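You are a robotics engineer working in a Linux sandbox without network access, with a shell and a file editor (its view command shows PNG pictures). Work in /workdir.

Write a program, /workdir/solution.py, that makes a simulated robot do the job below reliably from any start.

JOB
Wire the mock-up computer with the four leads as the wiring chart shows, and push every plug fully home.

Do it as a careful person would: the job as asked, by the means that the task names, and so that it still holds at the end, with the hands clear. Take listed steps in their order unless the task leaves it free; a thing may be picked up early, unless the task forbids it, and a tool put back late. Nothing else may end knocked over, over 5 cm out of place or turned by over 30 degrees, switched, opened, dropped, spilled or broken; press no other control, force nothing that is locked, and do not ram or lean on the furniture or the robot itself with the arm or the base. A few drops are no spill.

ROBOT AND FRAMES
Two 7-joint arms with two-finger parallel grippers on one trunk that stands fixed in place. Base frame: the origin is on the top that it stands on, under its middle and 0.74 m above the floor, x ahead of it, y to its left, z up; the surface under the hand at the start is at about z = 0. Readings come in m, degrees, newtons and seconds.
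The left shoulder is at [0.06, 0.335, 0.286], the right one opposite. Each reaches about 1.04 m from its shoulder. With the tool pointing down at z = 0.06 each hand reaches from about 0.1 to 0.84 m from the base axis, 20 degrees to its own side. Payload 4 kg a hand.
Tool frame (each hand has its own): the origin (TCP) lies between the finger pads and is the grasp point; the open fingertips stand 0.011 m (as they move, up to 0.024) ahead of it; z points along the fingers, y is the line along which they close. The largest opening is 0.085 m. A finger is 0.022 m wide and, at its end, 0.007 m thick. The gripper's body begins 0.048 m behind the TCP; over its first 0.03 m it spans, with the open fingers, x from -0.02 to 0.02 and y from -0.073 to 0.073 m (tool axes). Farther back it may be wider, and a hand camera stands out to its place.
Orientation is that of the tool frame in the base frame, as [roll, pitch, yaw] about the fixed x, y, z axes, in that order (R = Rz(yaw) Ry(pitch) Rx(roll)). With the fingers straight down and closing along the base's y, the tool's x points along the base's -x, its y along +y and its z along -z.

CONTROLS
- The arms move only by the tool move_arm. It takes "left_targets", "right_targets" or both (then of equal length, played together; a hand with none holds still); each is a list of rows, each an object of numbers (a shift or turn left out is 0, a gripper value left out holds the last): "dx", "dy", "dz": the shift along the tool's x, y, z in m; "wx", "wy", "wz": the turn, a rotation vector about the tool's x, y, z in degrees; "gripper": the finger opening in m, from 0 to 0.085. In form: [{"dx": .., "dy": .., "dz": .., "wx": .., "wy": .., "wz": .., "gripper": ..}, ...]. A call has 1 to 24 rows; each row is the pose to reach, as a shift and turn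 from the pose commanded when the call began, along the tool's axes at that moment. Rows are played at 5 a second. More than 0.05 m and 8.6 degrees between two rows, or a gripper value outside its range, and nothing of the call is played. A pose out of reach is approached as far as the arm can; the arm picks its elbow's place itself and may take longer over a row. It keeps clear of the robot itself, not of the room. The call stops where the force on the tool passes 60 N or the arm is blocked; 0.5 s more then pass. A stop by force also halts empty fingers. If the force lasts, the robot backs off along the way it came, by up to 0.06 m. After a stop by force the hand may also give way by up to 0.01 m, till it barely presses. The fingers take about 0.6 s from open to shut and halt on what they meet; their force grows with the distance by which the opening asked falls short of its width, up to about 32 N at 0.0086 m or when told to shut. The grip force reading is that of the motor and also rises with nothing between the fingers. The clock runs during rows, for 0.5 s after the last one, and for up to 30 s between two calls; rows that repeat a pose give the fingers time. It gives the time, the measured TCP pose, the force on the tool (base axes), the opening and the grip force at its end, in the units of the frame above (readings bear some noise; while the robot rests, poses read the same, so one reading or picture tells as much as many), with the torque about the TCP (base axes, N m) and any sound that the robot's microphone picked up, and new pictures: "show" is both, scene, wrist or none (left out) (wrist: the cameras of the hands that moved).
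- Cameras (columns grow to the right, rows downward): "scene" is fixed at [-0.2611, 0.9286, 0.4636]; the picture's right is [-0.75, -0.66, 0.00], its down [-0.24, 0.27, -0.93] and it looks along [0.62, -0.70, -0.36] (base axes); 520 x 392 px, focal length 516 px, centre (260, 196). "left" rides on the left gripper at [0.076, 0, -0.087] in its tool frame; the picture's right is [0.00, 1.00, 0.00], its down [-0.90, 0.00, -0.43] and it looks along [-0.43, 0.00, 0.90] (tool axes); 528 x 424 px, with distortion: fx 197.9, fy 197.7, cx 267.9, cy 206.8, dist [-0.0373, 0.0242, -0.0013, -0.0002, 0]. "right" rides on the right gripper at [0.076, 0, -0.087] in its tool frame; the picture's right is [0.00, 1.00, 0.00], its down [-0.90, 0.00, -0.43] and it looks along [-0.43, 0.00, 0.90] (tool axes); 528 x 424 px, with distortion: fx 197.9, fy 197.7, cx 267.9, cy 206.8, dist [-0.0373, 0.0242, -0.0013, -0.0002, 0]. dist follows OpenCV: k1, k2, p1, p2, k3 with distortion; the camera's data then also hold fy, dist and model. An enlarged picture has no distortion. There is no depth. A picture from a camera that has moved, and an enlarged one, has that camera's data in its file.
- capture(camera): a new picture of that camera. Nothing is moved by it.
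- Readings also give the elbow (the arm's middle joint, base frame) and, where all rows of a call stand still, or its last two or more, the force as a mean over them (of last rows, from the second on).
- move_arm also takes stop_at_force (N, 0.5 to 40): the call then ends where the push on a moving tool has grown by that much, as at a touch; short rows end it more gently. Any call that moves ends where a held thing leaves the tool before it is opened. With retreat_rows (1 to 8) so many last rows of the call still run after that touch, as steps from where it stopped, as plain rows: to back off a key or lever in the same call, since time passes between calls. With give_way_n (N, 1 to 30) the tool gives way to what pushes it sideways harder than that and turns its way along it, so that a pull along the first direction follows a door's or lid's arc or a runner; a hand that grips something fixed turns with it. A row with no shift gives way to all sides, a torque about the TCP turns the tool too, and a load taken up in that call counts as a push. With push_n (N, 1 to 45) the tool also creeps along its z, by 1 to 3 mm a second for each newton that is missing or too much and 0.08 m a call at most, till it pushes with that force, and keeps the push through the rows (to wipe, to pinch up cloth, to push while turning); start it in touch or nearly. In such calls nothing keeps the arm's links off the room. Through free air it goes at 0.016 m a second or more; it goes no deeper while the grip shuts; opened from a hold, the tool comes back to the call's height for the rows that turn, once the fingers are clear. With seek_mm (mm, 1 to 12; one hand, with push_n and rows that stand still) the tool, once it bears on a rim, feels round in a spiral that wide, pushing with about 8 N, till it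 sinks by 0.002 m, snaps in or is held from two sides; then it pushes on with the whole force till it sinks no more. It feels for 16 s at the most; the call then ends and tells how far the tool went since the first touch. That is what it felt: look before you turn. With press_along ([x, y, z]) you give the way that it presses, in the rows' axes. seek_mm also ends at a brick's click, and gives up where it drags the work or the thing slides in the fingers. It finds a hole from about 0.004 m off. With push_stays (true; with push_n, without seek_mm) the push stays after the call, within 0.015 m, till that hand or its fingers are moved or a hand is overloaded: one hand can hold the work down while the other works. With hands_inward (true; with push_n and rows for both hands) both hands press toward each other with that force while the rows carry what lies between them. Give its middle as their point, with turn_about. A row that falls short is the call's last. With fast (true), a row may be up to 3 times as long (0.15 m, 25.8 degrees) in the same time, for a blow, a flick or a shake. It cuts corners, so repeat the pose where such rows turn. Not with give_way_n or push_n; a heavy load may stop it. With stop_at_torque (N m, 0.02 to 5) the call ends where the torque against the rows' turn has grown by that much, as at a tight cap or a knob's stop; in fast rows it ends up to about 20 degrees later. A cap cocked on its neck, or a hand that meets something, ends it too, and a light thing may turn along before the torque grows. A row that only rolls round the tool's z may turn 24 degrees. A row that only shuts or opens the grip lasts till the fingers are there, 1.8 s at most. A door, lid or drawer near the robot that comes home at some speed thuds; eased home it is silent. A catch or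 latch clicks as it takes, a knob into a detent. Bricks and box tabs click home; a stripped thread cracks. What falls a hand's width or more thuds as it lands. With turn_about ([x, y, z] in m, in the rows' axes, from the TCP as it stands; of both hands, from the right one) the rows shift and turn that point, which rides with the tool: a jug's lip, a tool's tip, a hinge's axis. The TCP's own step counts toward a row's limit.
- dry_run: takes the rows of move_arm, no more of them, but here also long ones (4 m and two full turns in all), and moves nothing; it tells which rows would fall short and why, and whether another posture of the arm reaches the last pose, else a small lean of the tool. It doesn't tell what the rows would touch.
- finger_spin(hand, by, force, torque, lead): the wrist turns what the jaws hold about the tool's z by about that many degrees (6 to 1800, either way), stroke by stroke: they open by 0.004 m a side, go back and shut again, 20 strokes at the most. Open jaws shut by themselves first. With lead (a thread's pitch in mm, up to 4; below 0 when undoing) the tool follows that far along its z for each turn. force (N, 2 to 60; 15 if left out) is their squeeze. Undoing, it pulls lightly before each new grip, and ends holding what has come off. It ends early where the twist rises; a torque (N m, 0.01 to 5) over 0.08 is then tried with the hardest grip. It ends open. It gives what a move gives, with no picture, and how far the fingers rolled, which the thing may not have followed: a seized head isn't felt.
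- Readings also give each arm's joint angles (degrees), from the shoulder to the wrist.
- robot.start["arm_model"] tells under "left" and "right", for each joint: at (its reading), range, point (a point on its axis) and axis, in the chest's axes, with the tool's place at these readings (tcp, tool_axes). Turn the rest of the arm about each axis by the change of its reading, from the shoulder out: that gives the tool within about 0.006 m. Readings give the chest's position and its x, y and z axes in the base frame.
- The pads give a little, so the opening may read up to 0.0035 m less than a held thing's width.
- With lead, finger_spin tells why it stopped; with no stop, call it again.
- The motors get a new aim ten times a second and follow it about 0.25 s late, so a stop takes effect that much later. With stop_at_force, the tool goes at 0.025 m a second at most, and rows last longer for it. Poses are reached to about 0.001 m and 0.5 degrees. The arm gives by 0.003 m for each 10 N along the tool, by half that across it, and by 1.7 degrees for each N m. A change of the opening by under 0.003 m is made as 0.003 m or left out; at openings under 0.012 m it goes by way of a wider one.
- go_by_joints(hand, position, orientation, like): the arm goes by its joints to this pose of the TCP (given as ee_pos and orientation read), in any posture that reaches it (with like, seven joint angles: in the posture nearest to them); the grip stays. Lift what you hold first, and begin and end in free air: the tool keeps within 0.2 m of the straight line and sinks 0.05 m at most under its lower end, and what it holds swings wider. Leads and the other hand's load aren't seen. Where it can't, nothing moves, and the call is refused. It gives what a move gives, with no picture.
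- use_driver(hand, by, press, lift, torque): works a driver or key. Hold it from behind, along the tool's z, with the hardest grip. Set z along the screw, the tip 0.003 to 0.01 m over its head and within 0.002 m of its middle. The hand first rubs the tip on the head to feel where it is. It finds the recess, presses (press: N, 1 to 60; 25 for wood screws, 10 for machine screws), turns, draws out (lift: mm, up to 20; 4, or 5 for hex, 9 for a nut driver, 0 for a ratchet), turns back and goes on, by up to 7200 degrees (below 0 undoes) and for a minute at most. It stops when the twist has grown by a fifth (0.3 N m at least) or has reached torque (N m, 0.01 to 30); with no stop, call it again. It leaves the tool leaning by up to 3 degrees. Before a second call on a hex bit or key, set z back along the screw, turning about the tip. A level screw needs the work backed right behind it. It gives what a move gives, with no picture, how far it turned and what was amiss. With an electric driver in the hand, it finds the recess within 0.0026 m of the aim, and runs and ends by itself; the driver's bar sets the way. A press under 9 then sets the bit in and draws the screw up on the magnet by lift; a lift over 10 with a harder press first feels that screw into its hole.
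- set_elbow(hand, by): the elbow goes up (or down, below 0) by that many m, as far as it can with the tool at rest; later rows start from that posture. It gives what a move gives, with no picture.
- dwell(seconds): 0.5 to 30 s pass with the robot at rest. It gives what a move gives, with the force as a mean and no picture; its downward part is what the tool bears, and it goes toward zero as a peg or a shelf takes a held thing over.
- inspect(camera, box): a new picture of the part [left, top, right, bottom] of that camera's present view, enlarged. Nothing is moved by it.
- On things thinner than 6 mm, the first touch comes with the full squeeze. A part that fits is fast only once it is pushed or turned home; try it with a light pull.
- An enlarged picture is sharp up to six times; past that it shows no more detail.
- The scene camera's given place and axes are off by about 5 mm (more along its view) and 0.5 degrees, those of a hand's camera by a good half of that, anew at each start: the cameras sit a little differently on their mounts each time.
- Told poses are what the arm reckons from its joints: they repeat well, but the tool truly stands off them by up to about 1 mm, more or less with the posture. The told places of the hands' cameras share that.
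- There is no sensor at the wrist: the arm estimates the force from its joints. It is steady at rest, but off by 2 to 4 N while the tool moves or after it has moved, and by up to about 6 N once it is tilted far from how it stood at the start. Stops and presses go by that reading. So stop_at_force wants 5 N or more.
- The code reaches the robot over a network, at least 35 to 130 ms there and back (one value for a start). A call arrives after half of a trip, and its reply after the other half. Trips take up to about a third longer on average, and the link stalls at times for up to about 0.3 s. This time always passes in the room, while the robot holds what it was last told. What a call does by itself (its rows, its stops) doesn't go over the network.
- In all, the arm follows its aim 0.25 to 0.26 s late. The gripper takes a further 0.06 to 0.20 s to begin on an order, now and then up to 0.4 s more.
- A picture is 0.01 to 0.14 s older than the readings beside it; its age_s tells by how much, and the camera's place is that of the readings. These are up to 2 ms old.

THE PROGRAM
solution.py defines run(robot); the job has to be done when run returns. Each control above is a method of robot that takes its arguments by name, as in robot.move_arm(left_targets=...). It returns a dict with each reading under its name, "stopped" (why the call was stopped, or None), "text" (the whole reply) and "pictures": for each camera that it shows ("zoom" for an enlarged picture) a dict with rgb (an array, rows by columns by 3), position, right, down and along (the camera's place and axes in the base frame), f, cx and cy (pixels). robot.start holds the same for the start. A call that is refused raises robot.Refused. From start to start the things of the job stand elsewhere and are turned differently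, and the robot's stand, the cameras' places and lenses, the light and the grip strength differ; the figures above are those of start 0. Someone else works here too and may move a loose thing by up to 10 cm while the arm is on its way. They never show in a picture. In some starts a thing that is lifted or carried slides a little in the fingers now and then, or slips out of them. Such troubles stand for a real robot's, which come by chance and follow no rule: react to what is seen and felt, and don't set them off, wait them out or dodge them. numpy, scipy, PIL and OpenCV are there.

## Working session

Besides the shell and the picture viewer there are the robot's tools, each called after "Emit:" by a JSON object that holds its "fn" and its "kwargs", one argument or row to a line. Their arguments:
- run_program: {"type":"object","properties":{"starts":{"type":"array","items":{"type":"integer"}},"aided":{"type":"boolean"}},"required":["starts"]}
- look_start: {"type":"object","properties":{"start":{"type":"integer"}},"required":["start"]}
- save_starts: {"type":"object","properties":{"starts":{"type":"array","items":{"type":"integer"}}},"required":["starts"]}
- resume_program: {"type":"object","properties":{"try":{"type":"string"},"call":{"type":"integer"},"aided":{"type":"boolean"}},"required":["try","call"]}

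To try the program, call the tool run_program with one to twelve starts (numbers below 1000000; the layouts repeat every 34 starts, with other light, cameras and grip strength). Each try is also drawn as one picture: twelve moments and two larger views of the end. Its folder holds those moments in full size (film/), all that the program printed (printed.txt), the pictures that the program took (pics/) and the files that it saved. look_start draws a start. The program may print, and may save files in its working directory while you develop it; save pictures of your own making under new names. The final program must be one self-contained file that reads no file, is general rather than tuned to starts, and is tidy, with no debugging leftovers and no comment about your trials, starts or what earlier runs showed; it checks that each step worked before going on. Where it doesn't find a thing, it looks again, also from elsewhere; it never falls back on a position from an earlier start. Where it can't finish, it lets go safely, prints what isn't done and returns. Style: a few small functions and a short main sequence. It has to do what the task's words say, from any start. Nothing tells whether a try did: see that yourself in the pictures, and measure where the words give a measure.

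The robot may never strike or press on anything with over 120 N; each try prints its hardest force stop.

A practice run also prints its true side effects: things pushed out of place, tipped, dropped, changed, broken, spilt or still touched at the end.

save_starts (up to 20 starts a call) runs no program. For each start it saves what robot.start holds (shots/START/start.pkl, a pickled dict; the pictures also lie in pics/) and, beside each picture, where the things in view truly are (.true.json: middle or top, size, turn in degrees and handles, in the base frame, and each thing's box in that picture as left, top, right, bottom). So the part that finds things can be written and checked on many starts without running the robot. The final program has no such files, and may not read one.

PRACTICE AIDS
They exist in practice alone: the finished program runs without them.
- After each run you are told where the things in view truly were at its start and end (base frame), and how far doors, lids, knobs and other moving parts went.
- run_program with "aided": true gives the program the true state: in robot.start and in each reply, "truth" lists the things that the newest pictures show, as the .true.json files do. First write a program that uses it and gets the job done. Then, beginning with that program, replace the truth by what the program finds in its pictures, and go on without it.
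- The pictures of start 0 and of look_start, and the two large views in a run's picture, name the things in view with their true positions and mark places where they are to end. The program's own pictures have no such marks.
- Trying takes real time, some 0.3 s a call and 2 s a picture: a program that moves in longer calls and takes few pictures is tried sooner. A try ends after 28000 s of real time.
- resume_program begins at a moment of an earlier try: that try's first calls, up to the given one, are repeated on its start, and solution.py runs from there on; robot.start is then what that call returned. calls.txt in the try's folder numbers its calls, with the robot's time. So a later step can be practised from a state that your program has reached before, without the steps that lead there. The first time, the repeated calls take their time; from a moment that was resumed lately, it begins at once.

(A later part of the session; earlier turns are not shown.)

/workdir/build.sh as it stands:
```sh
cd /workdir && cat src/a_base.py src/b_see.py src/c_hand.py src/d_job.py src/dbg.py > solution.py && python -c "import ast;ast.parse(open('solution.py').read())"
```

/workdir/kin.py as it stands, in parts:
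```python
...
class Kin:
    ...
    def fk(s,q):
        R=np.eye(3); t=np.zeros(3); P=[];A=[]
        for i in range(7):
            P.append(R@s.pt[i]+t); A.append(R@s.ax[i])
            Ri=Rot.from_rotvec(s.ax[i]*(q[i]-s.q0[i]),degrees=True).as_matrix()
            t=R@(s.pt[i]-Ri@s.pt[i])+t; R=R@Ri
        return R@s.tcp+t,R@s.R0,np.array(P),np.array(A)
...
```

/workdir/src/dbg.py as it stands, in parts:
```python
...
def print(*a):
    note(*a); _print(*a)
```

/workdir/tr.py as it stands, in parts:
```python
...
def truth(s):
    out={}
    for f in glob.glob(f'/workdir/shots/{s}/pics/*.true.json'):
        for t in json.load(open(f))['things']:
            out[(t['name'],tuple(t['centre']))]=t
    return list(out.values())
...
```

```bash
cd /workdir && cat src/d_job.py
```

```text
# ---------------------------------------------------------------- looking around

def find_rig(hand):
    """The rig's rough pose, from above."""
    for y in (.2, .35, .05):
        hand.travel(Pose([.32, y, .36], down(lean=12)))
        view = hand.look()
        bench = lattice(span(.25, .34, .005), span(.07, .35, .005), 0)
        hand.wood = view.wood = np.median(sample(view.rgb, view.project(bench)), (0, 1))
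        rig, fit = match_rig(view, [.43, .2, 0], (.14, .32), 4 * MM)
        if fit > .2:
            hand.travel(Pose(rig([-.09, 0, .27]), down()))
            rig, fit = match_rig(hand.look(), rig.at, (.025, .025), MM)
        if fit > .3:
            yield rig


def measure_rig(hand):
    """The rig's exact pose from close views of its sockets, which also calibrate the camera."""
    stations = ((0, .10, .06), (-30, .05, .07), (30, .05, .07), (0, .01, .07))
    for rough in find_rig(hand):
        rig, sightings, hand.mount = rough, [], np.zeros(6)
        for socket, (heading, back, up) in zip(SOCKET_Y, stations[:1] + stations * 2):
            middle = socket_pose(rig, socket).at
            hand.travel(Pose(middle, down(heading)) * Pose([back, 0, -up]))
            view = hand.look_at(middle, .03)
            found, fit = match_socket(view, rig, socket, .014 if len(sightings) < 2 else .005)
            note('socket', socket, (found - middle) * 1000, round(fit, 2))
            if fit > .8:
                sightings.append((socket, view.picture, view.project(found)))
                rig, hand.mount = adjust(rough, sightings)
        note('rig', rough.at, rig.at * 1000, rig.angles(), hand.mount[:3] * 1000, np.degrees(hand.mount[3:]))
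        if len(sightings) >= 6:
            return rig
    raise Setback('the rig was not found')


def under_loop(colour, points, margin):
    """Whether points (rig's frame) lie in or by the loop that this lead makes once it is wired."""
    left, right = (SOCKET_Y[socket] for socket in LEADS[colour].sockets)
    across = np.abs(points[..., 1] - (left + right) / 2) / ((left - right) / 2 + margin)
    back = np.clip(-points[..., 0] - .04, 0, None) / (LEADS[colour].loop - .04 + margin)
    return across ** 1.7 + back ** 1.7 < 1


class Bench:
    """A map of the leads in front of the rig, and the loose plugs in it (rig's frame)."""
    STEP, SPINE = 2 * MM, np.array([[.009, 0, 0], MIDDLE, [-BODY, 0, 0]])

    def __init__(self, hand, rig, wired, shift):
        self.rig, self.wired = rig, wired
        self.cells = lattice(span(-.33, -.012, self.STEP), span(-.42, .42, self.STEP), .007)
        self.maps = {colour: np.zeros(self.cells.shape[:2], np.float32) for colour in LEADS}
        for side in (1, -1):
            hand.travel(Pose(rig(shift + [-.10, side * .17, .25]), down()), grip=OPEN)
            hand.aim = hand.pose
            view, points = hand.look_at(rig([-.15, side * .19, 0]), .2), rig(self.cells)
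            for colour, lead in LEADS.items():
                seen = view.shows(colour, points) * ((self.cells[..., 1] > 0) == (side > 0))
                for socket in wired & set(lead.sockets):
                    seen[in_line_with(view, colour, socket_pose(rig, socket), points, 4 * MM)] = 0
                self.maps[colour] += seen
        self.plugs = {colour: self.find_plugs(colour) for colour in LEADS}

    def find_plugs(self, colour):
        """That lead's loose plugs, from right to left."""
        wanted, plugs = len(set(LEADS[colour].sockets) - self.wired), []
        if wanted:
            fit, heading = match_plug(self.maps[colour], self.STEP, LEADS[colour].width, span(-180, 170, 10))
            fit[self.cells[..., 0] > -.022] = 0
        while len(plugs) < wanted and fit.max() > .4:
            cell = np.unravel_index(fit.argmax(), fit.shape)
            plugs.append(plug_at(self.cells[cell], heading[cell]))
            note('   seen', colour, self.cells[cell][:2], heading[cell], round(float(fit.max()), 2))
            for x in (-.015, -.03):
                fit[np.linalg.norm(self.cells - plugs[-1]([x, 0, 0]), axis=-1) < .014] = 0
        return sorted(plugs, key=lambda plug: plug(MIDDLE)[1])

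    def in_the_way(self, colour):
        """The other leads' loose plugs that this lead would cover."""
        return [(other, plug) for other in LEADS if other != colour for plug in self.plugs[other]
                if under_loop(colour, plug(self.SPINE), .015).any()]

    def drawbacks(self, colour, spots, shape):
        """How bad those spots are for a plug: under a lead that is wired before it, hard to reach, or by the mat."""
        x, y, _ = self.rig(spots).T
        cost = 4 * np.clip(.28 - np.hypot(x - SHOULDER[0], y - SHOULDER[1]), 0, None)
        cost += 3 * np.clip(.21 - np.hypot(x, y), 0, None) + 3 * np.clip(-.23 - spots[:, 1], 0, None)
        for other, lead in LEADS.items():
            earlier = list(LEADS).index(other) < list(LEADS).index(colour)
            if other != colour and (earlier or self.wired & set(lead.sockets)):
                cost += .5 * under_loop(other, spots[:, None] + shape(self.SPINE), .035).any(1)
        return cost

    def free_spot(self, colour, plug, heading, held):
        """The nearest pose for that plug, with that heading, where nothing covers it now or later."""
        start, lead, shape = plug(MIDDLE), LEADS[colour], plug_at(np.zeros(3), heading)
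        spots = lattice(span(-.25, -.06, .01), span(-.27, .33, .01), lead.height / 2).reshape(-1, 3)
        cost = np.linalg.norm(spots - start, axis=1) + self.drawbacks(colour, spots, shape)
        for other in LEADS:
            for place in (neighbour(MIDDLE) for neighbour in self.plugs[other]):
                gap, side = np.linalg.norm(spots - place, axis=1), np.sign(place[1] - start[1])
                if other != colour:
                    cost += 20 * np.clip(.05 - gap, 0, None)
                elif np.linalg.norm(place - start) > .012:
                    cost += 20 * np.clip(.045 - gap, 0, None) + (gap > .25) + .2 * ((place[1] - spots[:, 1]) * side < .03)
                    if self.drawbacks(colour, place[None], shape)[0] >= .5:
                        cost += self.drawbacks(colour, spots + .05 * side * Y, shape)
        for socket in self.wired & set(lead.sockets):
            cost += np.linalg.norm(spots - [-.02, SOCKET_Y[socket], 0], axis=1) > .27
        others = sum(self.maps[other] for other in LEADS if other != colour)
        footprint = spots[:, None] + shape(lattice(span(-.035, .01, 3 * MM), span(-.021, .021, 3 * MM), 0).reshape(-1, 3))
        cost += .6 * sample(others, (footprint - self.cells[0, 0])[..., 1::-1] / self.STEP).mean(1)
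        poses = (self.rig * (shape + spots[index]) for index in cost.argsort())
        return next(pose for pose in poses if not headroom(pose * held.inv()))


def look_closely(hand, colour, plug):
    """The plug's exact pose and the cables around it, from three views."""
    middle, views = plug([-.03, 0, 0]) * [1, 1, 0], []
    for station in ([-.02, .05, .2], [-.11, 0, .2], [-.02, -.05, .2]):
        hand.travel(Pose(middle + station - down().apply(hand.camera.at), down()))
        views.append(hand.look_at(middle, .06))
    plug, fit = measure_plug(views, colour, plug(MIDDLE))
    note('  close', colour, plug.at * 1000, plug.angles(), round(fit, 2))
    if fit < .45:
        raise Setback(f'the {colour} plug is not where it was seen')
    return plug, cable_points(views, colour, plug)


# ---------------------------------------------------------------- picking up and putting down

Grasp = namedtuple('Grasp', 'cost tool held width direct')


def hits_rig(rig, tool, opening):
    corners = np.r_[lattice((-.011, .011), (-.007 - opening / 2, .007 + opening / 2), (FINGERTIP, -.01)).reshape(-1, 3),
                    lattice((-.02, .02), (-.06, .06), -.045).reshape(-1, 3),
                    lattice((-.04, .10), (-.04, .04), -.08).reshape(-1, 3)]
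    x, _, z = (rig.inv() * tool)(corners).T
    return ((x > -.016) & (z < .018) | (x > -.003) & (z < .067) | (x > .035) & (z < .14)).any()


def grasp_at(hold, width, about, lean, tilt, raised):
    """The tool's pose for a grip there, leaning along the plug and tilted across it."""
    on_body, slope = width > CABLE, np.radians(lean)
    depth = ((2.5 - 2 * raised) * MM if on_body else 2 * MM) - .011 * abs(np.sin(slope))
    back = np.clip(-.029 * np.tan(slope), 0, .009) * (about == 0)
    tool = hold * Pose([-back, 0, -depth], rot('x', tilt) * down(about, lean)) * Pose([0, 0, -FINGERTIP])
    tips = lattice((-.011, .011), (-.011 - width / 2, .011 + width / 2), FINGERTIP)
    return tool + Z * max(0, MM - tool(tips)[..., 2].min())


def plan_grasp(rig, colour, plug, cables, socket, by_cable):
    """The best grasp: on the body, fit for plugging in if possible, else on a free stretch of the cable."""
    lead, best, options = LEADS[colour], Grasp(np.inf, *[None] * 4), []
    plug = Pose(plug.at, rot('xyz', plug.angles() * [0, 1, 1]))
    holds = [(plug * Pose(MIDDLE), lead.width, 10 * by_cable)]
    holds += [(hold, CABLE, 4 + .2 * index) for index, hold in enumerate(follow_cable(cables[colour], plug))]
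    for (hold, width, cost), about, lean, tilt, raised in product(
            holds, (0, 180), range(-36, 37, 4), range(-12, 13, 4), (0, 1)):
        if width > CABLE or abs(tilt) < 5 and not raised:
            cost += about / 180 + .02 * abs(lean) + .1 * abs(tilt) + .3 * raised
            options.append((cost, hold, width, about, lean, tilt, raised))
    for cost, hold, width, about, lean, tilt, raised in sorted(options, key=lambda option: option[0]):
        if cost >= best.cost:
            break
        tool, opening = grasp_at(hold, width, about, lean, tilt, raised), width + 8 * MM
        heading = (hold.angles()[2] + about + 180) % 360 - 180
        if not -165 < heading < min(100, 95 + 100 * tool.at[1]) or headroom(tool) or hits_rig(rig, tool, opening):
            continue
        held = tool.inv() * plug * Pose([0, 0, 0], rot('x', tilt))
        direct = bool(socket and width > CABLE and about == 0 and -18 < lean < 10
                      and (tilt == 0 or lead.width == lead.height)
                      and not headroom(tool_for(rig, socket, held, STANDOFF)))
        x, y, z = tool.inv()(np.concatenate([cables[c] for c in LEADS if width > CABLE or c != colour])).T
        touched = (np.abs(x) < .012) & (np.abs(y) < opening / 2 + 6 * MM) & (z < FINGERTIP + CABLE / 2)
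        cost += .5 * touched.sum() + 2 * (not direct)
        if cost < best.cost:
            best, why = Grasp(cost, tool, held, width, direct), (about, lean, tilt, raised, int(touched.sum()))
    if best.tool is None:
        raise Setback(f'the {colour} plug is out of reach')
    note('  grasp', best.cost, best.width * 1000, best.direct, why)
    return best


def take(hand, grasp):
    tool = grasp.tool
    above = tool + .015 * Z
    if not (hand.travel(tool + .09 * Z, grip=grasp.width + 8 * MM) and hand.move(above) and hand.move(above)):
        raise Setback('the hand did not get over the plug')
    hand.move(tool, step=5 * MM, stop_at_force=8)
    if hand.pose.at[2] - tool.at[2] > 2.5 * MM:
        raise Setback('something is in the way of the fingers')
    held = hand.pose.inv() * tool * grasp.held
    hand.squeeze(0)
    note('  took', round(hand.opening * 1000, 1), (held.at - grasp.held.at) * 1000)
    if not holding(hand, grasp.width):
        raise Setback('the fingers did not close on the plug')
    return Pose(held.at * [1, 0, 1] + grasp.held.at * Y, grasp.held.turn)


def holding(hand, width):
    return -3 * MM < hand.opening - width < 2 * MM


def put_down(hand, spot, held, lift):
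    """Carries what the hand holds to the spot, that far above the bench, and lowers it."""
    tool = spot * held.inv()
    hand.move(Pose(hand.pose.at + Z * max(0, tool.at[2] + lift - hand.pose.at[2]), hand.pose.turn))
    hand.travel(tool + lift * Z)
    hand.move(tool + min(lift, .015) * Z)
    hand.move(tool + MM * Z, step=5 * MM, stop_at_force=8)


def let_go(hand):
    """Opens the fingers a little and rises clear."""
    hand.squeeze(min(OPEN, hand.opening + 8 * MM))
    hand.move(hand.pose + Z * np.clip(.13 - hand.pose.at[2], 0, None))


def set_aside(hand, bench, colour, plug, grasp):
    """Moves a plug to where it can be picked up well: lifted by its body, or dragged by its cable."""
    held = take(hand, grasp)
    plug = bench.rig.inv() * plug
    heading, lift = plug.angles()[2], 4 * MM
    if grasp.width > CABLE:
        backwards = grasp.held.turn.apply(X)[0] > 0
        heading, lift = 30 if backwards else np.clip(heading, -30, 30), .06
    spot = bench.free_spot(colour, plug, heading, held)
    note('  aside', colour, (bench.rig.inv() * spot)(MIDDLE), heading, lift)
    put_down(hand, spot, held, lift)
    let_go(hand)


# ---------------------------------------------------------------- plugging in

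def tool_for(rig, socket, held, gap):
    """The tool's pose with the held plug's tip that far in front of the socket."""
    return socket_pose(rig, socket) * Pose([-gap - LEADS[COLOUR_AT[socket]].tip, 0, 0]) * held.inv()


def check_hold(hand, colour, held):
    """Where the plug sits in the fingers now: it may have slid."""
    if not holding(hand, LEADS[colour].width):
        raise Setback(f'the {colour} plug slipped out')
    expected = hand.pose * held
    views = [hand.look_at(expected(MIDDLE), .028)]
    firm, firm_fit = fit_plug(views, colour, expected, (1.5, 1.5, .3, .3, 1, 1.5), hidden=(-.0265, -.0015))
    slid, slid_fit = fit_plug(views, colour, expected, (5, 1.5, 3, .5, 10, 1.5), hidden=(-.0265, -.0015))
    for name, p, f in (('firm', firm, firm_fit), ('slid', slid, slid_fit)): note('  ', name, (expected.inv() * p).at * 1000, (expected.inv() * p).angles(), round(f, 2))
    plug = slid if slid_fit > firm_fit + .12 else firm
    if max(firm_fit, slid_fit) < .5 or (expected.inv() * plug).turn.magnitude() > np.radians(20):
        raise Setback(f'the {colour} plug sits badly in the fingers')
    return hand.pose.inv() * plug


def push(hand, touch, inward, tip):
    """Pushes the plug in from just before the touching pose; tells whether it went home.

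    The arm gives under the load, so each step turns the tool back and yields to side forces."""
    home, side = False, np.zeros(3)
    for _ in range(24):
        turn = touch.turn * hand.pose.turn.inv() * hand.aim.turn
        if not hand.play([Pose(hand.aim.at + 2.5 * MM * inward + .2 * MM * side, turn)] * 2):
            break
        load, depth = -hand.force @ inward, (hand.pose.at - touch.at) @ inward
        side = (hand.force + load * inward) * (load > 5)
        trace.append((round(depth * 1000, 1), round(load), *side[1:].round().astype(int).tolist()))
        home = hand.snapped or (depth > tip - 2 * MM and load > 28)
        if home or load > (34 if depth > 2 * MM else 20):
            break
    note('   push', home, ' '.join('%s/%s(%s,%s)' % t for t in trace)); trace.clear()
    hand.move(hand.pose)
    return home


def plug_in(hand, rig, socket, held):
    """Aims the held plug at the socket and pushes it home, feeling around the aim if it misses."""
    colour, inward = COLOUR_AT[socket], rig.turn.apply(X)
    for offset in ((0, 0), (0, 1.8), (0, -1.8), (1.5, 0), (-1.5, 0), (0, 3.6), (0, -3.6)):
        hand.move(tool_for(rig, socket, held, STANDOFF))
        held = check_hold(hand, colour, held)
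        if not hand.move(tool_for(rig, socket, held, .008)):
            raise Setback(f'the hand did not get to {socket}')
        middle = socket_pose(rig, socket).at
        found, fit = match_socket(hand.look_at(middle, .025), rig, socket, 2.5 * MM)
        note('   aim', offset, (found - middle) * 1000, round(fit, 2))
        touch = tool_for(rig, socket, held, 0) + (found - middle) * (fit > .8) + np.r_[0, offset] * MM
        hand.move(touch + -4 * MM * inward)
        hand.move(touch + -1.5 * MM * inward)
        if push(hand, touch, inward, LEADS[colour].tip):
            return let_go(hand)
    raise Setback(f'the {colour} plug does not go into {socket}')


def is_home(hand, rig, socket):
    """Looks whether the socket's plug is fully home; one that stands out is pushed in again."""
    colour, seat = COLOUR_AT[socket], socket_pose(rig, socket)
    for again in (True, True, False):
        hand.travel(Pose(seat([-.025, 0, .085]), down()), grip=.05)
        views = [hand.look_at(seat(MIDDLE), .035)]
        plug, fit = fit_plug(views, colour, seat * Pose([-2 * MM, 0, 0]), (4, 1, .3, 1, 2, 3), hidden=(-.012, 1))
        note('  home?', socket, (seat.inv() * plug).at * 1000, (seat.inv() * plug).angles(), round(fit, 2))
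        if fit < .6:
            return False
        if (seat.inv() * plug).at[0] > -2.8 * MM:
            return True
        if again:
            width = LEADS[colour].width
            tool = plug * Pose([-.017, 0, .021], down(lean=-4))
            plug_in(hand, rig, socket, take(hand, Grasp(0, tool, tool.inv() * plug, width, True)))
    return False


def connect(hand, bench, socket, plug, grasp):
    """Takes the plug to its socket; if it doesn't go in, lays it down again."""
    rig, colour = bench.rig, COLOUR_AT[socket]
    held = take(hand, grasp)
    ready = tool_for(rig, socket, held, STANDOFF) + .05 * Z
    try:
        if not (hand.move(hand.pose + .07 * Z) and hand.travel(ready)):
            raise Setback(f'the {colour} plug did not get to {socket}')
        plug_in(hand, rig, socket, held)
    except Setback:
        if hand.opening > 2 * MM:
            hand.move(hand.pose + rig.turn.apply(X) * min(0, -.06 - rig.inv()(hand.pose.at)[0]))
            put_down(hand, bench.free_spot(colour, rig.inv() * plug, 0, held), held, .07)
        raise


# ---------------------------------------------------------------- the job

def choose_end(bench, colour):
    """The plug to take and its socket. A lead's first plug moves a little away from its second, which stays put."""
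    sockets = [socket for socket in LEADS[colour].sockets if socket not in bench.wired]
    plugs = bench.plugs[colour]
    if not plugs:
        raise Setback(f'no loose {colour} plug is in sight')

    def cost(choice):
        end, socket = choice
        gap = (SOCKET_Y[socket] - plugs[end - 1](MIDDLE)[1]) * (1 if end else -1)
        return abs(gap) + (gap < .035) + CROSS * (socket != sockets[end - 1])

    end, socket = min(product(range(len(plugs)), sockets), key=cost)
    return plugs[end], socket

CROSS = 0.0

def work_on(hand, rig, wired, colour, setbacks, moves):
    """One step for this lead: a plug is moved out of its way, laid ready, or plugged in."""
    shift = np.array([(0, 0, 0), (-.05, .06, .03), (-.05, -.06, .03)][setbacks[colour] % 3])
    bench = Bench(hand, rig, wired, shift)
    plug, socket = choose_end(bench, colour)
    for other, blocking in bench.in_the_way(colour):
        if moves[other] < 5:
            colour, plug, socket = other, blocking, None
            break
    note('==', colour, socket, 'call', hand.robot.calls, 't', hand.robot.last['time'])
    moves[colour] += socket is None
    plug, cables = look_closely(hand, colour, rig * plug)
    grasp = plan_grasp(rig, colour, plug, cables, socket, by_cable=setbacks[colour] % 3 == 2)
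    if not grasp.direct:
        return set_aside(hand, bench, colour, plug, grasp)
    connect(hand, bench, socket, plug, grasp)
    if not is_home(hand, rig, socket):
        raise Setback(f'the {colour} plug did not stay in {socket}')
    wired.add(socket)


def wire(hand, rig, wired):
    """Works through the leads, putting off one that gives trouble, and checks every plug at the end."""
    setbacks, moves = Counter(), Counter()
    for _ in range(50):
        unfinished = [colour for colour, lead in LEADS.items() if not wired >= set(lead.sockets)]
        colour = min(unfinished, key=lambda colour: setbacks[colour] // 4, default=None)
        try:
            if unfinished:
                work_on(hand, rig, wired, colour, setbacks, moves)
            if len(wired) == len(SOCKET_Y):
                wired -= {socket for socket in sorted(wired, key=SOCKET_Y.get) if not is_home(hand, rig, socket)}
        except Setback as setback:
            print(f'Trying again: {setback}.')
            setbacks[colour] += 1
            let_go(hand)
        else:
            if len(wired) == len(SOCKET_Y):
                return


def run(robot):
    hand, wired = Hand(robot, 'left'), set()
    try:
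        Hand(robot, 'right').move(Pose([.25, -.5, .42], down(-40)))
        hand.take_posture()
        wire(hand, measure_rig(hand), wired)
    except (Setback, robot.Refused) as trouble:
        print(f'Giving up: {trouble}.')
        let_go(hand)
    hand.travel(Pose([.3, hand.pose.at[1], .3], down()), grip=OPEN)
    missing = [socket for socket in SOCKET_Y if socket not in wired]
    print('Not done: no plug is home in ' + ', '.join(missing) + '.' if missing else 'All eight plugs are home.')
```

```bash
cd /workdir && cat src/e5.py; echo ------; cat src/e6.py; echo ------; cat kin.py; echo -----; cat k2.py; echo -----; cat lg.py; echo ----; cat ortho.py; echo ----; cat lay.py; ls runs; ls runs/* | head -60; nproc
```

```text
def rows_of(hand, poses):
    steps=[hand.aim.inv()*p for p in poses]
    return [dict(zip(('dx','dy','dz','wx','wy','wz'), np.r_[s.at, s.turn.as_rotvec(degrees=True)].tolist())) for s in steps]
def run(robot):
    hand = Hand(robot,'left')
    Hand(robot,'right').move(Pose([.25,-.5,.42],down(-40)))
    hand.take_posture()
    def go(p,tag):
        ok=hand.travel(p)
        r=robot.last
        print(tag,ok,np.round(hand.pose.at,3),np.round(hand.pose.angles()),r['left_joint angles'], '' if ok else [l for l in r['text'].splitlines() if not l.startswith(('left_','right_','time','chest'))])
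    for p in ([.27,.355,.25],[.27,.015,.25],[.30,.15,.113],[.21,.1,.113],[.3,.05,.113]):
        go(Pose(p,down()),'st')
    for h in (0,40,60,76,90,110,130):
        r=robot.dry_run(left_targets=rows_of(hand,[Pose([.2367,.078,.117],down(h)),Pose([.2367,.078,.027],down(h))]))
        print(h,{k:v for k,v in r.items() if k not in('pictures',)})
    for h in (0,40,60,76,90,110,130):
        go(Pose([.2367,.078,.117],down(h)),h)
------

def run(robot):
    hand = Hand(robot,'left')
    right=Hand(robot,'right'); right.move(Pose([.25,-.5,.42],down(-40)))
    hand.take_posture()
    rig=measure_rig(hand)
    bench=Bench(hand,rig,set(),np.zeros(3))
    colour='blue'
    plug,cables=look_closely(hand,colour,rig*bench.plugs[colour][1])
    held=take(hand,plan_grasp(rig,colour,plug,cables,None,False))
    n=[0]
    def snap(tag):
        r=robot.capture(camera='scene'); n[0]+=1
        cv2.imwrite('e%02d.png'%n[0],r['pictures']['scene']['rgb'][...,::-1])
        at=(hand.pose*held)(MIDDLE)
        T=[t for t in r['truth'] if 'blue usb' in t['name']]
        note(tag,at,[( np.round((np.array(t['centre'])-at)*1000).astype(int).tolist(),t.get('yaw'),t.get('tilt')) for t in T if 'plug' in t['name']],[np.round((np.array(t['corners'])-at)*1000).astype(int).tolist() for t in T if 'lead' in t['name']])
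    base=hand.pose
    for z in (.06,.12,.18,.24,.3,.36):
        hand.move(base+z*Z); snap('up')
    spot=rig*plug_at([-.07,-.1,.006],0)*held.inv()
    hand.move(spot+.36*Z); snap('over')
    for z in (.3,.24,.18,.12,.06,.002):
        hand.move(spot+z*Z); snap('down')
    let_go(hand); snap('free')
    Bench(hand,rig,set(),np.zeros(3))
------
import numpy as np
from scipy.spatial.transform import Rotation as Rot
from tools_view import load
S=load(0)
def down(yaw=0., lean=0.):
    return Rot.from_euler('z', yaw, degrees=True)*Rot.from_euler('y', 180-lean, degrees=True)
class Kin:
    def __init__(s,start,hand):
        m=start['arm_model'][hand]; c=np.array(start['chest position'])
        s.q0=np.array(m['at']); s.pt=np.array(m['point'])+c; s.ax=np.array(m['axis']); s.ax/=np.linalg.norm(s.ax,axis=1)[:,None]
        s.tcp=np.array(m['tcp'])+c; s.R0=Rot.from_matrix(np.array(m['tool_axes']).T).as_matrix(); s.lim=np.array(m['range'])
    def fk(s,q):
        R=np.eye(3); t=np.zeros(3); P=[];A=[]
        for i in range(7):
            P.append(R@s.pt[i]+t); A.append(R@s.ax[i])
            Ri=Rot.from_rotvec(s.ax[i]*(q[i]-s.q0[i]),degrees=True).as_matrix()
            t=R@(s.pt[i]-Ri@s.pt[i])+t; R=R@Ri
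        return R@s.tcp+t,R@s.R0,np.array(P),np.array(A)
    def ik(s,p,R,q,fix=None):
        q=np.array(q,float); R=R.as_matrix()
        for it in range(80):
            x,Q,P,A=s.fk(q)
            e=np.r_[p-x,0.3*Rot.from_matrix(R@Q.T).as_rotvec()]
            if np.linalg.norm(e)<1e-5: break
            J=np.r_[np.cross(A,x-P).T,0.3*A.T]
            if fix is not None: J[:,fix]=0
            d=J.T@np.linalg.solve(J@J.T+1e-5*np.eye(6),e)
            d*=min(1,0.2/np.abs(d).max())
            q+=np.degrees(d)
        return q,np.linalg.norm(e),P[3]
if __name__=='__main__':
    K=Kin(S,'left')
    np.set_printoptions(precision=0,suppress=True,linewidth=200)
    print(K.fk([8.1, -2.7, 19.7, 120.4, 1.1, 62.2, -168.9])[0]*1000)
    for lean in (0,-12):
      for j3 in (0,25):
        print('lean',lean,'j3',j3)
        for p in [(.41,.64),(.41,.335),(.36,.335),(.41,.1),(.41,-.2),(.25,.335),(.22,.45),(.3,.335),(.25,.6),(.25,.1),(.25,-.2)]:
            a=-np.degrees(np.arctan2(p[1]-.33,p[0]-.06))
            q,e,el=K.ik(np.r_[p,.03],down(0,lean),[a,30,j3,110,0,40,-180-a],fix=2)
            print(p,q,round(e,4),el*1000)
-----
from kin import *
from scipy.optimize import least_squares
K=Kin(S,'left')
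lo=np.array([-172,0,-172,5,-172,-114,-172.]); hi=np.array([172,123,0,143,-90,-5,172.])
def solve(p,R):
    R=R.as_matrix(); best=None
    a=-np.degrees(np.arctan2(p[1]-.33,p[0]-.06))
    for q in ([a-30,35,-55,90,-145,-70,-45-a],):
        def f(q):
            x,Q,_,_=K.fk(q); return np.r_[p-x,.3*Rot.from_matrix(R@Q.T).as_rotvec()]
        r=least_squares(f,np.clip(q,lo+1,hi-1),bounds=(lo,hi),max_nfev=40)
        return np.linalg.norm(r.fun),r.x
if __name__=='__main__':
  ys=np.arange(.65,-.26,-.1)
  for lean in (0,20,35):
    print('lean',lean,'  y',ys.round(2))
    for x in (.5,.44,.38,.3,.22):
        row=[]
        for y in ys:
            R=down(0,lean); p=np.array([x,y,.37])-R.apply([0,0,.021])
            e,q=solve(p,R); row.append('%4d'%(e*1000) if e>.001 else '   .')
        print(x,' '.join(row))
-----
import pickle,cv2,numpy as np,glob
from tools_view import save,grid
np.set_printoptions(precision=3,suppress=True,linewidth=200)
def log(d):
    L=[]
    with open(d+'/log.pkl','rb') as f:
        try:
            while True:
                x=pickle.load(f); L+=x if isinstance(x,list) else [x]
        except EOFError: pass
    for e in L:
        if 'picture' in e: e['picture']['rgb']=cv2.imdecode(e['picture']['rgb'],1)
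    return L
def runs(n): return sorted(glob.glob('runs/%03d_start*'%n),key=lambda d:int(d.split('start')[1]))
def program():
    src=open('/workdir/solution.py').read().split('# ---- development')[0]
    g={'note':lambda *a:print(*a),'trace':[]}; exec(src,g); return g
----
import sys,re
from lg import *
G=program(); View,sample,lattice,span=G['View'],G['sample'],G['lattice'],G['span']
def maps(d,a=0,b=9999,step=.0016):
    L=[e for e in log(d) if e['tag'] in('__init__','survey') and a<=e['call']<=b]
    N=open(d+'/notes.txt').read()
    r=re.findall(r'rig \[.*?\] \[ *([-\d.]+) +([-\d.]+)',N)[-1]; rig=np.array([float(r[0]),float(r[1]),0])/1000
    cells=lattice(span(.02,-.31,-step),span(.33,-.36,-step),.006); out=[]
    for e,f in zip(L[::2],L[1::2]):
        if e['at'][1]<f['at'][1]: e,f=f,e
        ims=[sample(np.float32(x['picture']['rgb']),View(x['picture'],x['mount']).project(cells+rig)) for x in (e,f)]
        im=np.ascontiguousarray(np.where(cells[...,1:2]>0,*ims).astype(np.uint8))
        c=((rig[1]+.33-.335)/step,(rig[0]+.02-.06)/step); cv2.circle(im,(int(c[0]),int(c[1])),int(.26/step),(255,255,255),1)
        call=max(e['call'],f['call']); m=re.search(r'== (\w+ [\w ]+?) call %d '%call,N)
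        cv2.putText(im,'s%s %d %s'%(d.split('start')[1],call,m.group(1) if m else ''),(3,im.shape[0]-5),0,.45,(0,0,0),1); out.append(im)
    return out
if __name__=='__main__':
    ims=[]
    for arg in sys.argv[2:]:
        s,*ab=arg.split(':'); ims+=maps('runs/%03d_start%s'%(int(sys.argv[1]),s),*map(int,ab))
    save('s',grid(ims,4)); print(len(ims))
----
from tr import truth
from lg import *
COL={'y':(230,190,0),'r':(220,30,30),'g':(30,150,40),'b':(40,80,230)}
ims=[]
order=[]
for s in range(34):
    T=truth(s)
    c=([t['centre'] for t in T if 'chart' in t['name']]+[[0.598,0.035]])[0]
    order.append((round(c[1],2),-round(c[0],2),s,T,c))
for _,_,s,T,c in sorted(order,key=lambda o:o[:3]):
    rig=np.array([c[0]-.178,c[1]]); st=.0026
    im=np.full((int(.35/st),int(.72/st),3),235,np.uint8)
    px=lambda p:(int((rig[1]+.36-p[1])/st),int((rig[0]+.02-p[0])/st))
    cv2.circle(im,px((.06,.335)),int(.26/st),(170,170,170),1); cv2.circle(im,px((.06,.335)),int(.06/st),(120,120,120),-1); cv2.circle(im,px((0,0)),int(.06/st),(120,120,120),-1)
    for y,k in ((.177,'b'),(-.157,'y'),(.031,'y'),(.069,'b'),(.244,'r'),(.107,'r'),(-.045,'g'),(-.277,'g')): cv2.circle(im,px(rig+[0,y]),3,COL[k],-1)
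    leads=[t for t in T if 'lead' in t['name']]
    for t in sorted(leads,key=lambda t:(t['centre'][2],t['top_z'])):
        k=t['name'][0]; P=[p for p in T if 'plug' in p['name'] and p['name'][0]==k]
        C=np.array(t['corners'])[:,:2]
        mid=(C[2]+C[3])/2; d=mid-(C[0]+C[1])/2; apex=mid+d/np.linalg.norm(d)*.012
        pts=np.array([px(p) for p in (C[1],C[2],apex,C[3],C[0])])
        cv2.polylines(im,[pts],False,(255,255,255),4); cv2.polylines(im,[pts],False,COL[k],2)
        for p in P:
            a=np.radians(p['yaw']+90); u=np.array([np.cos(a),np.sin(a)])*.02; m=np.array(p['centre'][:2])
            cv2.line(im,px(m-u),px(m+u*.7),COL[k],int(p['size'][0]/st))
    cv2.putText(im,'%d  '%s+' '.join('%s%d/%d'%(t['name'][0],t['centre'][2]*1000,t['top_z']*1000) for t in leads),(2,im.shape[0]-4),0,.38,(0,0,0),1)
    im[:,-1]=0; im[-1]=0; ims.append(im)
save('s',grid(ims,6))
002_start1
004_start0
005_start0
006_start0
007_start0
007_start12
008_start12
009_start12
010_start4
011_start4
012_start1
012_start14
012_start15
012_start2
012_start24
012_start25
012_start33
012_start4
013_start12
013_start24
013_start25
014_start25
015_start0
015_start1
015_start15
015_start21
015_start25
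015_start3
015_start7
015_start9
016_start12
017_start0
017_start1
017_start15
017_start25
017_start3
017_start9
018_start25
runs/002_start1:
pics

runs/004_start0:
calls.txt
film
film.png
pics
printed.txt
solution.py

runs/005_start0:
calls.txt
film
film.png
log.pkl
pics
printed.txt
solution.py

runs/006_start0:
calls.txt
film
film.png
log.pkl
pics
printed.txt
solution.py

runs/007_start0:
calls.txt
film
film.png
log.pkl
pics
printed.txt
solution.py

runs/007_start12:
calls.txt
film
film.png
log.pkl
pics
printed.txt
solution.py

runs/008_start12:
calls.txt
film
film.png
log.pkl
pics
printed.txt
solution.py

runs/009_start12:
calls.txt
film
film.png
2
```

View /workdir/start0/pics/000_scene.png

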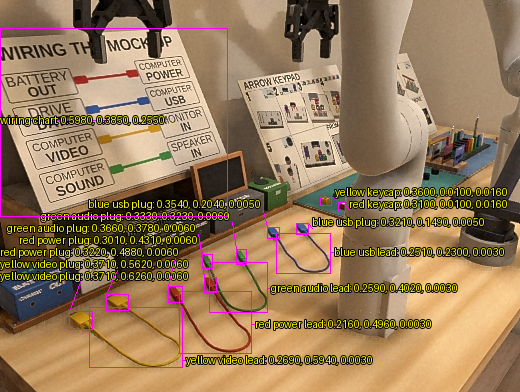

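```bash
cd /workdir && cat runs/018_start25/notes.txt | tail -20; ls runs/018_start25; sh build.sh; python lay.py; cat tr.py; cat tools_view.py; cat sh2.py
```

```text
up [0.281 0.059 0.183] [([-1, -1, 2], -69.0, 90), ([26, -67, -170], -122.0, 75)] [[[4, -70, -164], [-23, -9, 2], [-132, -42, -79], [-124, -62, -112]]]
up [0.281 0.059 0.243] [([-1, -1, 3], -69.0, 90), ([28, -66, -226], -163.0, 60)] [[[-22, -9, 3], [-112, -31, -93], [-111, -41, -122], [8, -66, -215]]]
up [0.281 0.059 0.303] [([-2, 0, 2], -69.0, 90), ([11, -63, -280], 148.0, 36)] [[[-23, -9, 2], [-90, -19, -107], [-90, -20, -118], [-2, -60, -262]]]
up [0.281 0.059 0.363] [([-1, 0, 2], -69.0, 90), ([-119, -15, -310], 114.0, 9)] [[[-22, -8, 2], [-100, 4, -135], [-116, -16, -287], [-22, -8, 2]]]
over [0.3 0.085 0.366] [([-1, 0, 2], -90.0, 89), ([-99, -31, -310], 102.0, 8)] [[[-24, 0, 3], [-24, 0, 3], [-90, 16, -139], [-98, -28, -287]]]
down [0.301 0.086 0.306] [([-2, -1, 3], -90.0, 89), ([-95, -21, -281], 109.0, 13)] [[[-25, -1, 3], [-114, 44, -113], [-113, 30, -151], [-25, -1, 3]]]
down [0.3 0.085 0.246] [([-1, 0, 3], -90.0, 89), ([-101, -14, -224], 123.0, 41)] [[[-24, 0, 3], [-143, 69, -78], [-147, 58, -112], [-24, 0, 3]]]
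down [0.299 0.086 0.186] [([-1, 0, 2], -90.0, 89), ([-102, -19, -172], 154.0, 70)] [[[-24, 0, 3], [-159, 73, -57], [-166, 53, -101], [-24, 0, 3]]]
down [0.299 0.086 0.127] [([0, 0, 2], -90.0, 89), ([-92, -36, -118], -146.0, 90)] [[[-23, -1, 2], [-148, 86, -48], [-160, 69, -81], [-108, -20, -119]]]
down [0.3 0.086 0.066] [([-1, -1, 2], -90.0, 89), ([-72, -67, -61], -125.0, 90)] [[[-24, -1, 3], [-143, 70, -49], [-167, 33, -63], [-91, -54, -61]]]
down [0.3 0.086 0.008] [([-2, -1, 2], -90.0, 88), ([-72, -67, -3], -125.0, 90)] [[[-25, -1, 3], [-148, 72, -6], [-175, 33, -6], [-91, -54, -3]]]
free [0.3 0.085 0.108] [([-4, 2, -102], -115.0, 87), ([-72, -66, -103], -125.0, 90)] [[[-25, 12, -101], [-146, 79, -106], [-177, 37, -106], [-91, -53, -103]]]
seen green [-0.148 0.064] 0 1.0
seen green [-0.148 -0.002] 0 0.99
seen yellow [-0.09 0.226] 20 0.99
seen yellow [-0.07 0.166] 20 0.99
seen red [-0.074 0.052] 10 0.98
seen red [-0.088 0.114] 10 0.95
seen blue [-0.074 -0.1 ] -30 0.91
seen blue [-0.14 -0.166] -30 0.86
calls.txt
e01.png
e02.png
e03.png
e04.png
e05.png
e06.png
e07.png
e08.png
e09.png
e10.png
e11.png
e12.png
e13.png
e14.png
film
film.png
log.pkl
moves.txt
notes.txt
pics
printed.txt
solution.py
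import json,glob
def truth(s):
    out={}
    for f in glob.glob(f'/workdir/shots/{s}/pics/*.true.json'):
        for t in json.load(open(f))['things']:
            out[(t['name'],tuple(t['centre']))]=t
    return list(out.values())
if __name__=='__main__':
  from tools_view import *
  for s in range(17):
    T=truth(s); S=load(s)
    print(s,S['left_ee_pos'],S['right_ee_pos'],[ (t['centre'],t['yaw']) for t in T if 'chart' in t['name']], 'chest',S['chest position'], 'sh', S['arm_model']['left']['point'][1])
    for c in ['yellow','red','green','blue']:
        print('    ',c,[(t['centre'],t['yaw'],t['tilt']) for t in T if 'plug' in t['name'] and c in t['name']])
    names=set(t['name'] for t in T)
  print(names)
import pickle, cv2, numpy as np, sys
def load(s): return pickle.load(open(f'/workdir/shots/{s}/start.pkl','rb'))
def save(name, rgb): cv2.imwrite(f'/workdir/v/{name}.png', cv2.cvtColor(np.ascontiguousarray(rgb), cv2.COLOR_RGB2BGR))
def up(a,k): return cv2.resize(a,None,fx=k,fy=k,interpolation=cv2.INTER_CUBIC)
def grid(ims,n):
    h=max(i.shape[0] for i in ims); w=max(i.shape[1] for i in ims)
    rows=(len(ims)+n-1)//n
    out=np.zeros((rows*h,n*w,3),np.uint8)
    for k,i in enumerate(ims):
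        out[k//n*h:k//n*h+i.shape[0],k%n*w:k%n*w+i.shape[1]]=i
    return out
import sys
from lg import *
# sh2.py run start:call,call ... -> the first logged picture at or after each call
ims=[]
for arg in sys.argv[3:]:
    s,calls=arg.split(':'); L=log('runs/%03d_start%s'%(int(sys.argv[1]),s))
    for c in calls.split(','):
        e=next(e for e in L if e['call']>=int(c))
        im=np.ascontiguousarray(e['picture']['rgb'][::-1,::-1]); k=400/im.shape[1]
        im=cv2.resize(im,None,fx=k,fy=k,interpolation=cv2.INTER_AREA)
        cv2.putText(im,'s%s %d %s'%(s,e['call'],e['tag']),(3,14),0,.5,(255,255,255),1); ims.append(im)
save('s',grid(ims,int(sys.argv[2])))
```

View /workdir/v/s.png

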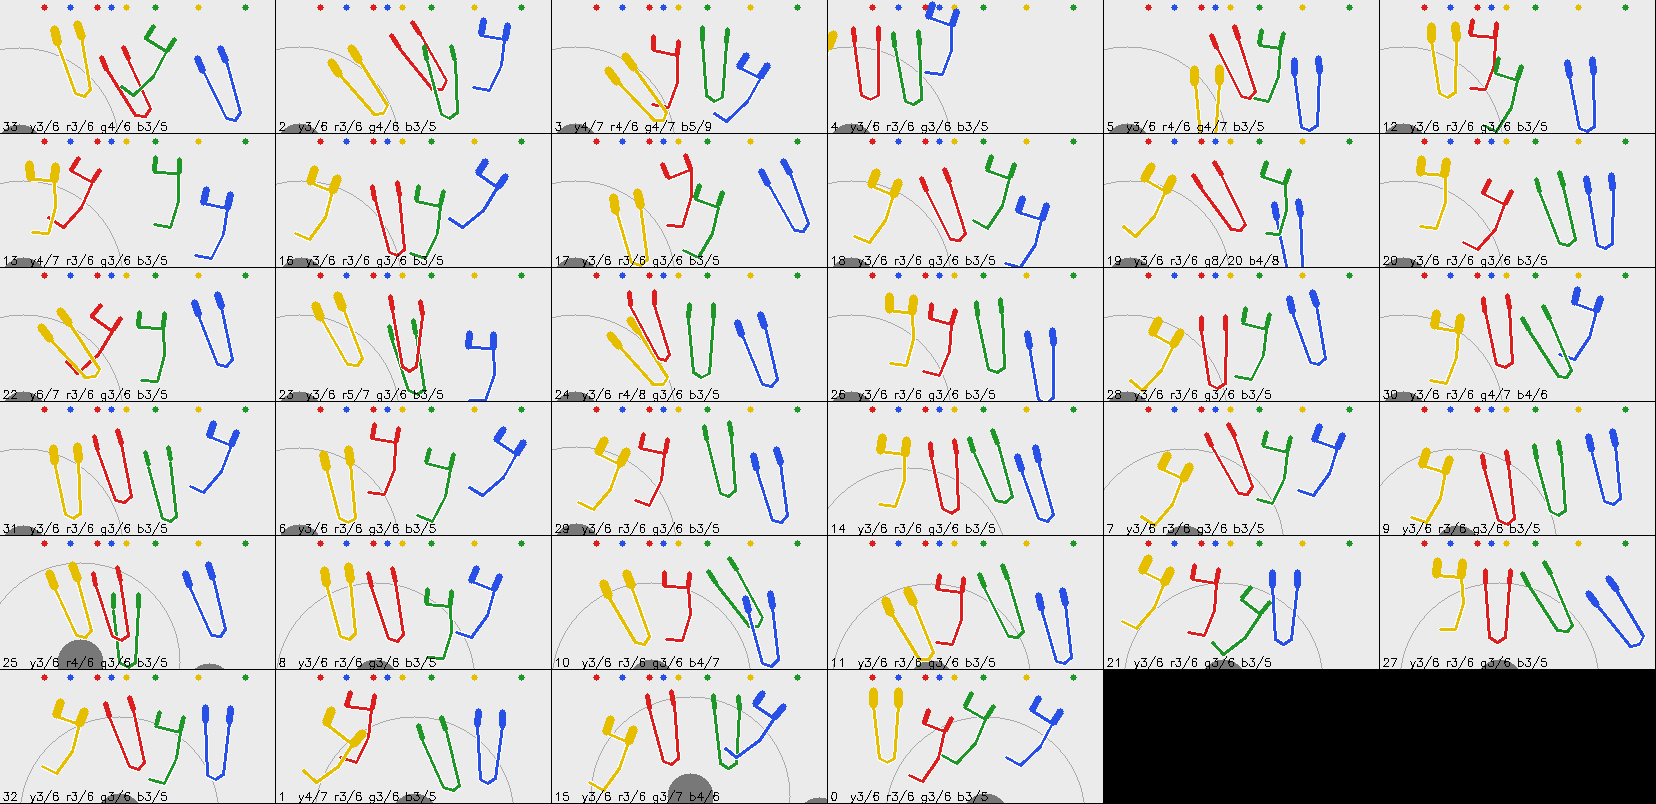

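```bash
cd /workdir && grep -l "left the tool" runs/*/notes.txt; grep -h -B6 -A3 "left the tool" runs/*/notes.txt | cut -c1-200 | head -50; cat > k3.py <<'E'
from kin import *
K=Kin(S,'left')
np.set_printoptions(precision=3,suppress=True,linewidth=200)
x,Q,P,A=K.fk([0,0,0,0,0,0,0]); print(x); print(P); print(A); print(K.lim)
E
python k3.py; python - <<'E'
import sys; sys.path.insert(0,'/workdir')
from tr import truth
import numpy as np
for s in range(34):
    T=truth(s); c=([t['centre'] for t in T if 'chart' in t['name'] and 'wiring' in t['name']]+[[0.598,0.035]])[0]
    rig=np.array([c[0]-.178,c[1]])
    o=[(t['name'],np.round(np.array(t['centre'][:2])-rig,2).tolist()) for t in T if not any(k in t['name'] for k in('plug','lead','chart'))]
    o=[x for x in o if x[1][0]<0.0 and abs(x[1][1])<.5]
    print(s,rig.round(3),o[:5])
E
```

```text
runs/013_start24/notes.txt
runs/017_start25/notes.txt
runs/017_start9/notes.txt
seen blue [-0.174 -0.175] 0 0.96
seen blue [-0.179 -0.21 ] 20 0.93
== yellow COMPUTER VIDEO call 204 t 356.0
close yellow [ 420.5 -120.4 33.2] [-3.3 -0.5 -0.1] 0.9
grasp 0.0 0.021 True [ 405.3 -120.4 54.5] [180. 0.5 179.9]
took 20.7 [ 0.424 0.142 -0.129]
[call 216 stopped: stopped in row 4 (left hand): the held thing left the tool; the commanded pose is now the ]
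[call 216 ['heard: pop']]
Trying again: the yellow plug did not get to COMPUTER VIDEO.
seen yellow [-0.198 0.02 ] 80 0.61
--
seen blue [-0.19 -0.122] -10 0.91
== red None call 399 t 596.2
close red [315.6 261. 10.3] [-12.7 -1.7 -10.3] 0.66
grasp 2.16 12.0 False (0, -8, 0, 0, 0)
took 13.3 [ 0.5 0.4 -1. ]
aside red [-0.06 0.08 0.006] -10.33 0.06
[call 411 stopped: stopped in row 3 (left hand): the held thing left the tool; the commanded pose is now the ]
seen red [-0.106 0.082] 20 0.93
seen blue [-0.174 -0.188] -10 0.94
seen blue [-0.19 -0.12] -10 0.92
--
seen blue [-0.154 -0.08 ] -70 0.92
== blue DRIVE DATA call 339 t 483.5
close blue [271.5 95.3 3.8] [ 0.5 1. -66.7] 0.93
grasp 4.2 17.0 False (0, 0, 12, 0, 2)
took 17.6 [-0.173 -0.195 0.924]
aside blue [-0.19 -0.1 0.005] -30.0 0.06
[call 352 stopped: stopped in row 7 (left hand): the held thing left the tool; the commanded pose is now the ]
seen blue [-0.172 -0.096] -70 0.9
== blue DRIVE DATA call 360 t 518.1
close blue [250.8 76.5 3.8] [ -0.3 1. -73.8] 0.86
[0.06  0.329 1.33 ]
[[0.06  0.33  0.157]
 [0.06  0.335 0.286]
 [0.06  0.342 0.496]
 [0.06  0.335 0.706]
 [0.06  0.329 0.915]
 [0.06  0.329 1.021]
 [0.06  0.329 1.188]]
[[ 0.  0. -1.]
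 [ 0.  1.  0.]
 [ 0. -0.  1.]
 [ 0.  1.  0.]
 [ 0. -0.  1.]
 [ 0.  1.  0.]
 [ 0. -0.  1.]]
[[-175.  175.]
 [-126.  126.]
 [-175.  175.]
 [   2.  145.]
 [-175.  175.]
 [-117.  117.]
 [-175.  175.]]
0 [0.42  0.385] [('yellow keycap', [-0.06, -0.38]), ('red keycap', [-0.11, -0.38]), ('green key switch', [-0.16, -0.35])]
1 [0.42  0.335] [('yellow keycap', [-0.06, -0.38]), ('red keycap', [-0.11, -0.38]), ('green keycap', [-0.06, -0.43])]
2 [0.42  0.035] [('green key switch', [-0.16, -0.35]), ('yellow keycap', [-0.06, -0.38]), ('red keycap', [-0.11, -0.38])]
3 [0.42  0.035] [('yellow keycap', [-0.06, -0.38]), ('red keycap', [-0.11, -0.38]), ('green key switch', [-0.16, -0.35])]
4 [0.42  0.035] [('green key switch', [-0.12, -0.15]), ('red keycap', [-0.06, -0.18]), ('yellow keycap', [-0.01, -0.18]), ('red key switch', [-0.12, -0.18])]
5 [0.42  0.035] [('yellow keycap', [-0.06, -0.38]), ('red keycap', [-0.11, -0.38]), ('green key switch', [-0.16, -0.35])]
6 [0.417 0.037] [('yellow keycap', [-0.06, -0.38]), ('red keycap', [-0.11, -0.38]), ('green key switch', [-0.16, -0.36])]
7 [0.42  0.185] [('yellow keycap', [-0.06, -0.38]), ('green key switch', [-0.16, -0.35]), ('red keycap', [-0.11, -0.38])]
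8 [0.42  0.235] [('yellow keycap', [-0.06, -0.38]), ('red keycap', [-0.11, -0.38]), ('green key switch', [-0.16, -0.35])]
9 [0.422 0.176] [('yellow keycap', [-0.06, -0.37]), ('green key switch', [-0.17, -0.34]), ('red keycap', [-0.11, -0.37])]
10 [0.42  0.235] [('yellow keycap', [-0.06, -0.38]), ('red keycap', [-0.11, -0.38]), ('green key switch', [-0.16, -0.35])]
11 [0.423 0.243] [('yellow keycap', [-0.06, -0.38]), ('red keycap', [-0.11, -0.38]), ('green key switch', [-0.17, -0.36])]
12 [0.42  0.035] [('green key switch', [-0.16, -0.35]), ('yellow keycap', [-0.06, -0.38]), ('red keycap', [-0.11, -0.38])]
13 [0.42  0.035] [('green key switch', [-0.16, -0.35]), ('yellow keycap', [-0.06, -0.38]), ('red keycap', [-0.11, -0.38])]
14 [0.47  0.185] [('yellow keycap', [-0.06, -0.38]), ('green key switch', [-0.17, -0.35]), ('red keycap', [-0.11, -0.38])]
15 [0.37  0.335] [('yellow keycap', [-0.06, -0.38]), ('red keycap', [-0.11, -0.38]), ('green keycap', [-0.06, -0.43])]
16 [0.421 0.042] [('yellow keycap', [-0.06, -0.38]), ('red keycap', [-0.11, -0.38]), ('green key switch', [-0.17, -0.36])]
17 [0.42  0.035] [('yellow keycap', [-0.06, -0.38]), ('red keycap', [-0.11, -0.38]), ('green key switch', [-0.16, -0.35])]
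18 [0.42  0.035] [('yellow keycap', [-0.06, -0.38]), ('red keycap', [-0.11, -0.38]), ('green key switch', [-0.16, -0.35])]
19 [0.42  0.045] [('yellow keycap', [-0.06, -0.38])]
20 [0.42  0.035] [('green key switch', [-0.16, -0.35]), ('yellow keycap', [-0.06, -0.38]), ('red keycap', [-0.11, -0.38])]
21 [0.42  0.285] [('yellow keycap', [-0.06, -0.38]), ('red keycap', [-0.11, -0.38]), ('green key switch', [-0.16, -0.35])]
22 [0.42  0.035] []
23 [0.42  0.035] [('yellow keycap', [-0.06, -0.38]), ('red keycap', [-0.11, -0.38]), ('green key switch', [-0.16, -0.35])]
24 [0.42  0.035] [('green key switch', [-0.16, -0.35]), ('yellow keycap', [-0.06, -0.38]), ('red keycap', [-0.11, -0.38])]
25 [0.37  0.185] [('yellow keycap', [-0.06, -0.38]), ('red keycap', [-0.11, -0.38]), ('green key switch', [-0.17, -0.35])]
26 [0.42  0.035] [('yellow keycap', [-0.06, -0.38]), ('red keycap', [-0.11, -0.38]), ('green key switch', [-0.16, -0.35])]
27 [0.42  0.285] [('yellow keycap', [-0.06, -0.38]), ('red keycap', [-0.11, -0.38]), ('green key switch', [-0.16, -0.35])]
28 [0.42  0.035] [('yellow keycap', [-0.06, -0.38]), ('red keycap', [-0.11, -0.38]), ('green key switch', [-0.16, -0.35])]
29 [0.416 0.039] [('yellow keycap', [-0.06, -0.38]), ('red keycap', [-0.11, -0.38]), ('green key switch', [-0.16, -0.36])]
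30 [0.42  0.035] [('yellow keycap', [-0.06, -0.38]), ('red keycap', [-0.11, -0.38]), ('green key switch', [-0.16, -0.35])]
31 [0.42  0.035] [('green key switch', [-0.16, -0.35]), ('yellow keycap', [-0.06, -0.38]), ('red keycap', [-0.11, -0.38])]
32 [0.42  0.285] [('yellow keycap', [-0.06, -0.38]), ('red keycap', [-0.11, -0.38]), ('green key switch', [-0.16, -0.35])]
33 [0.423 0.025] []
```

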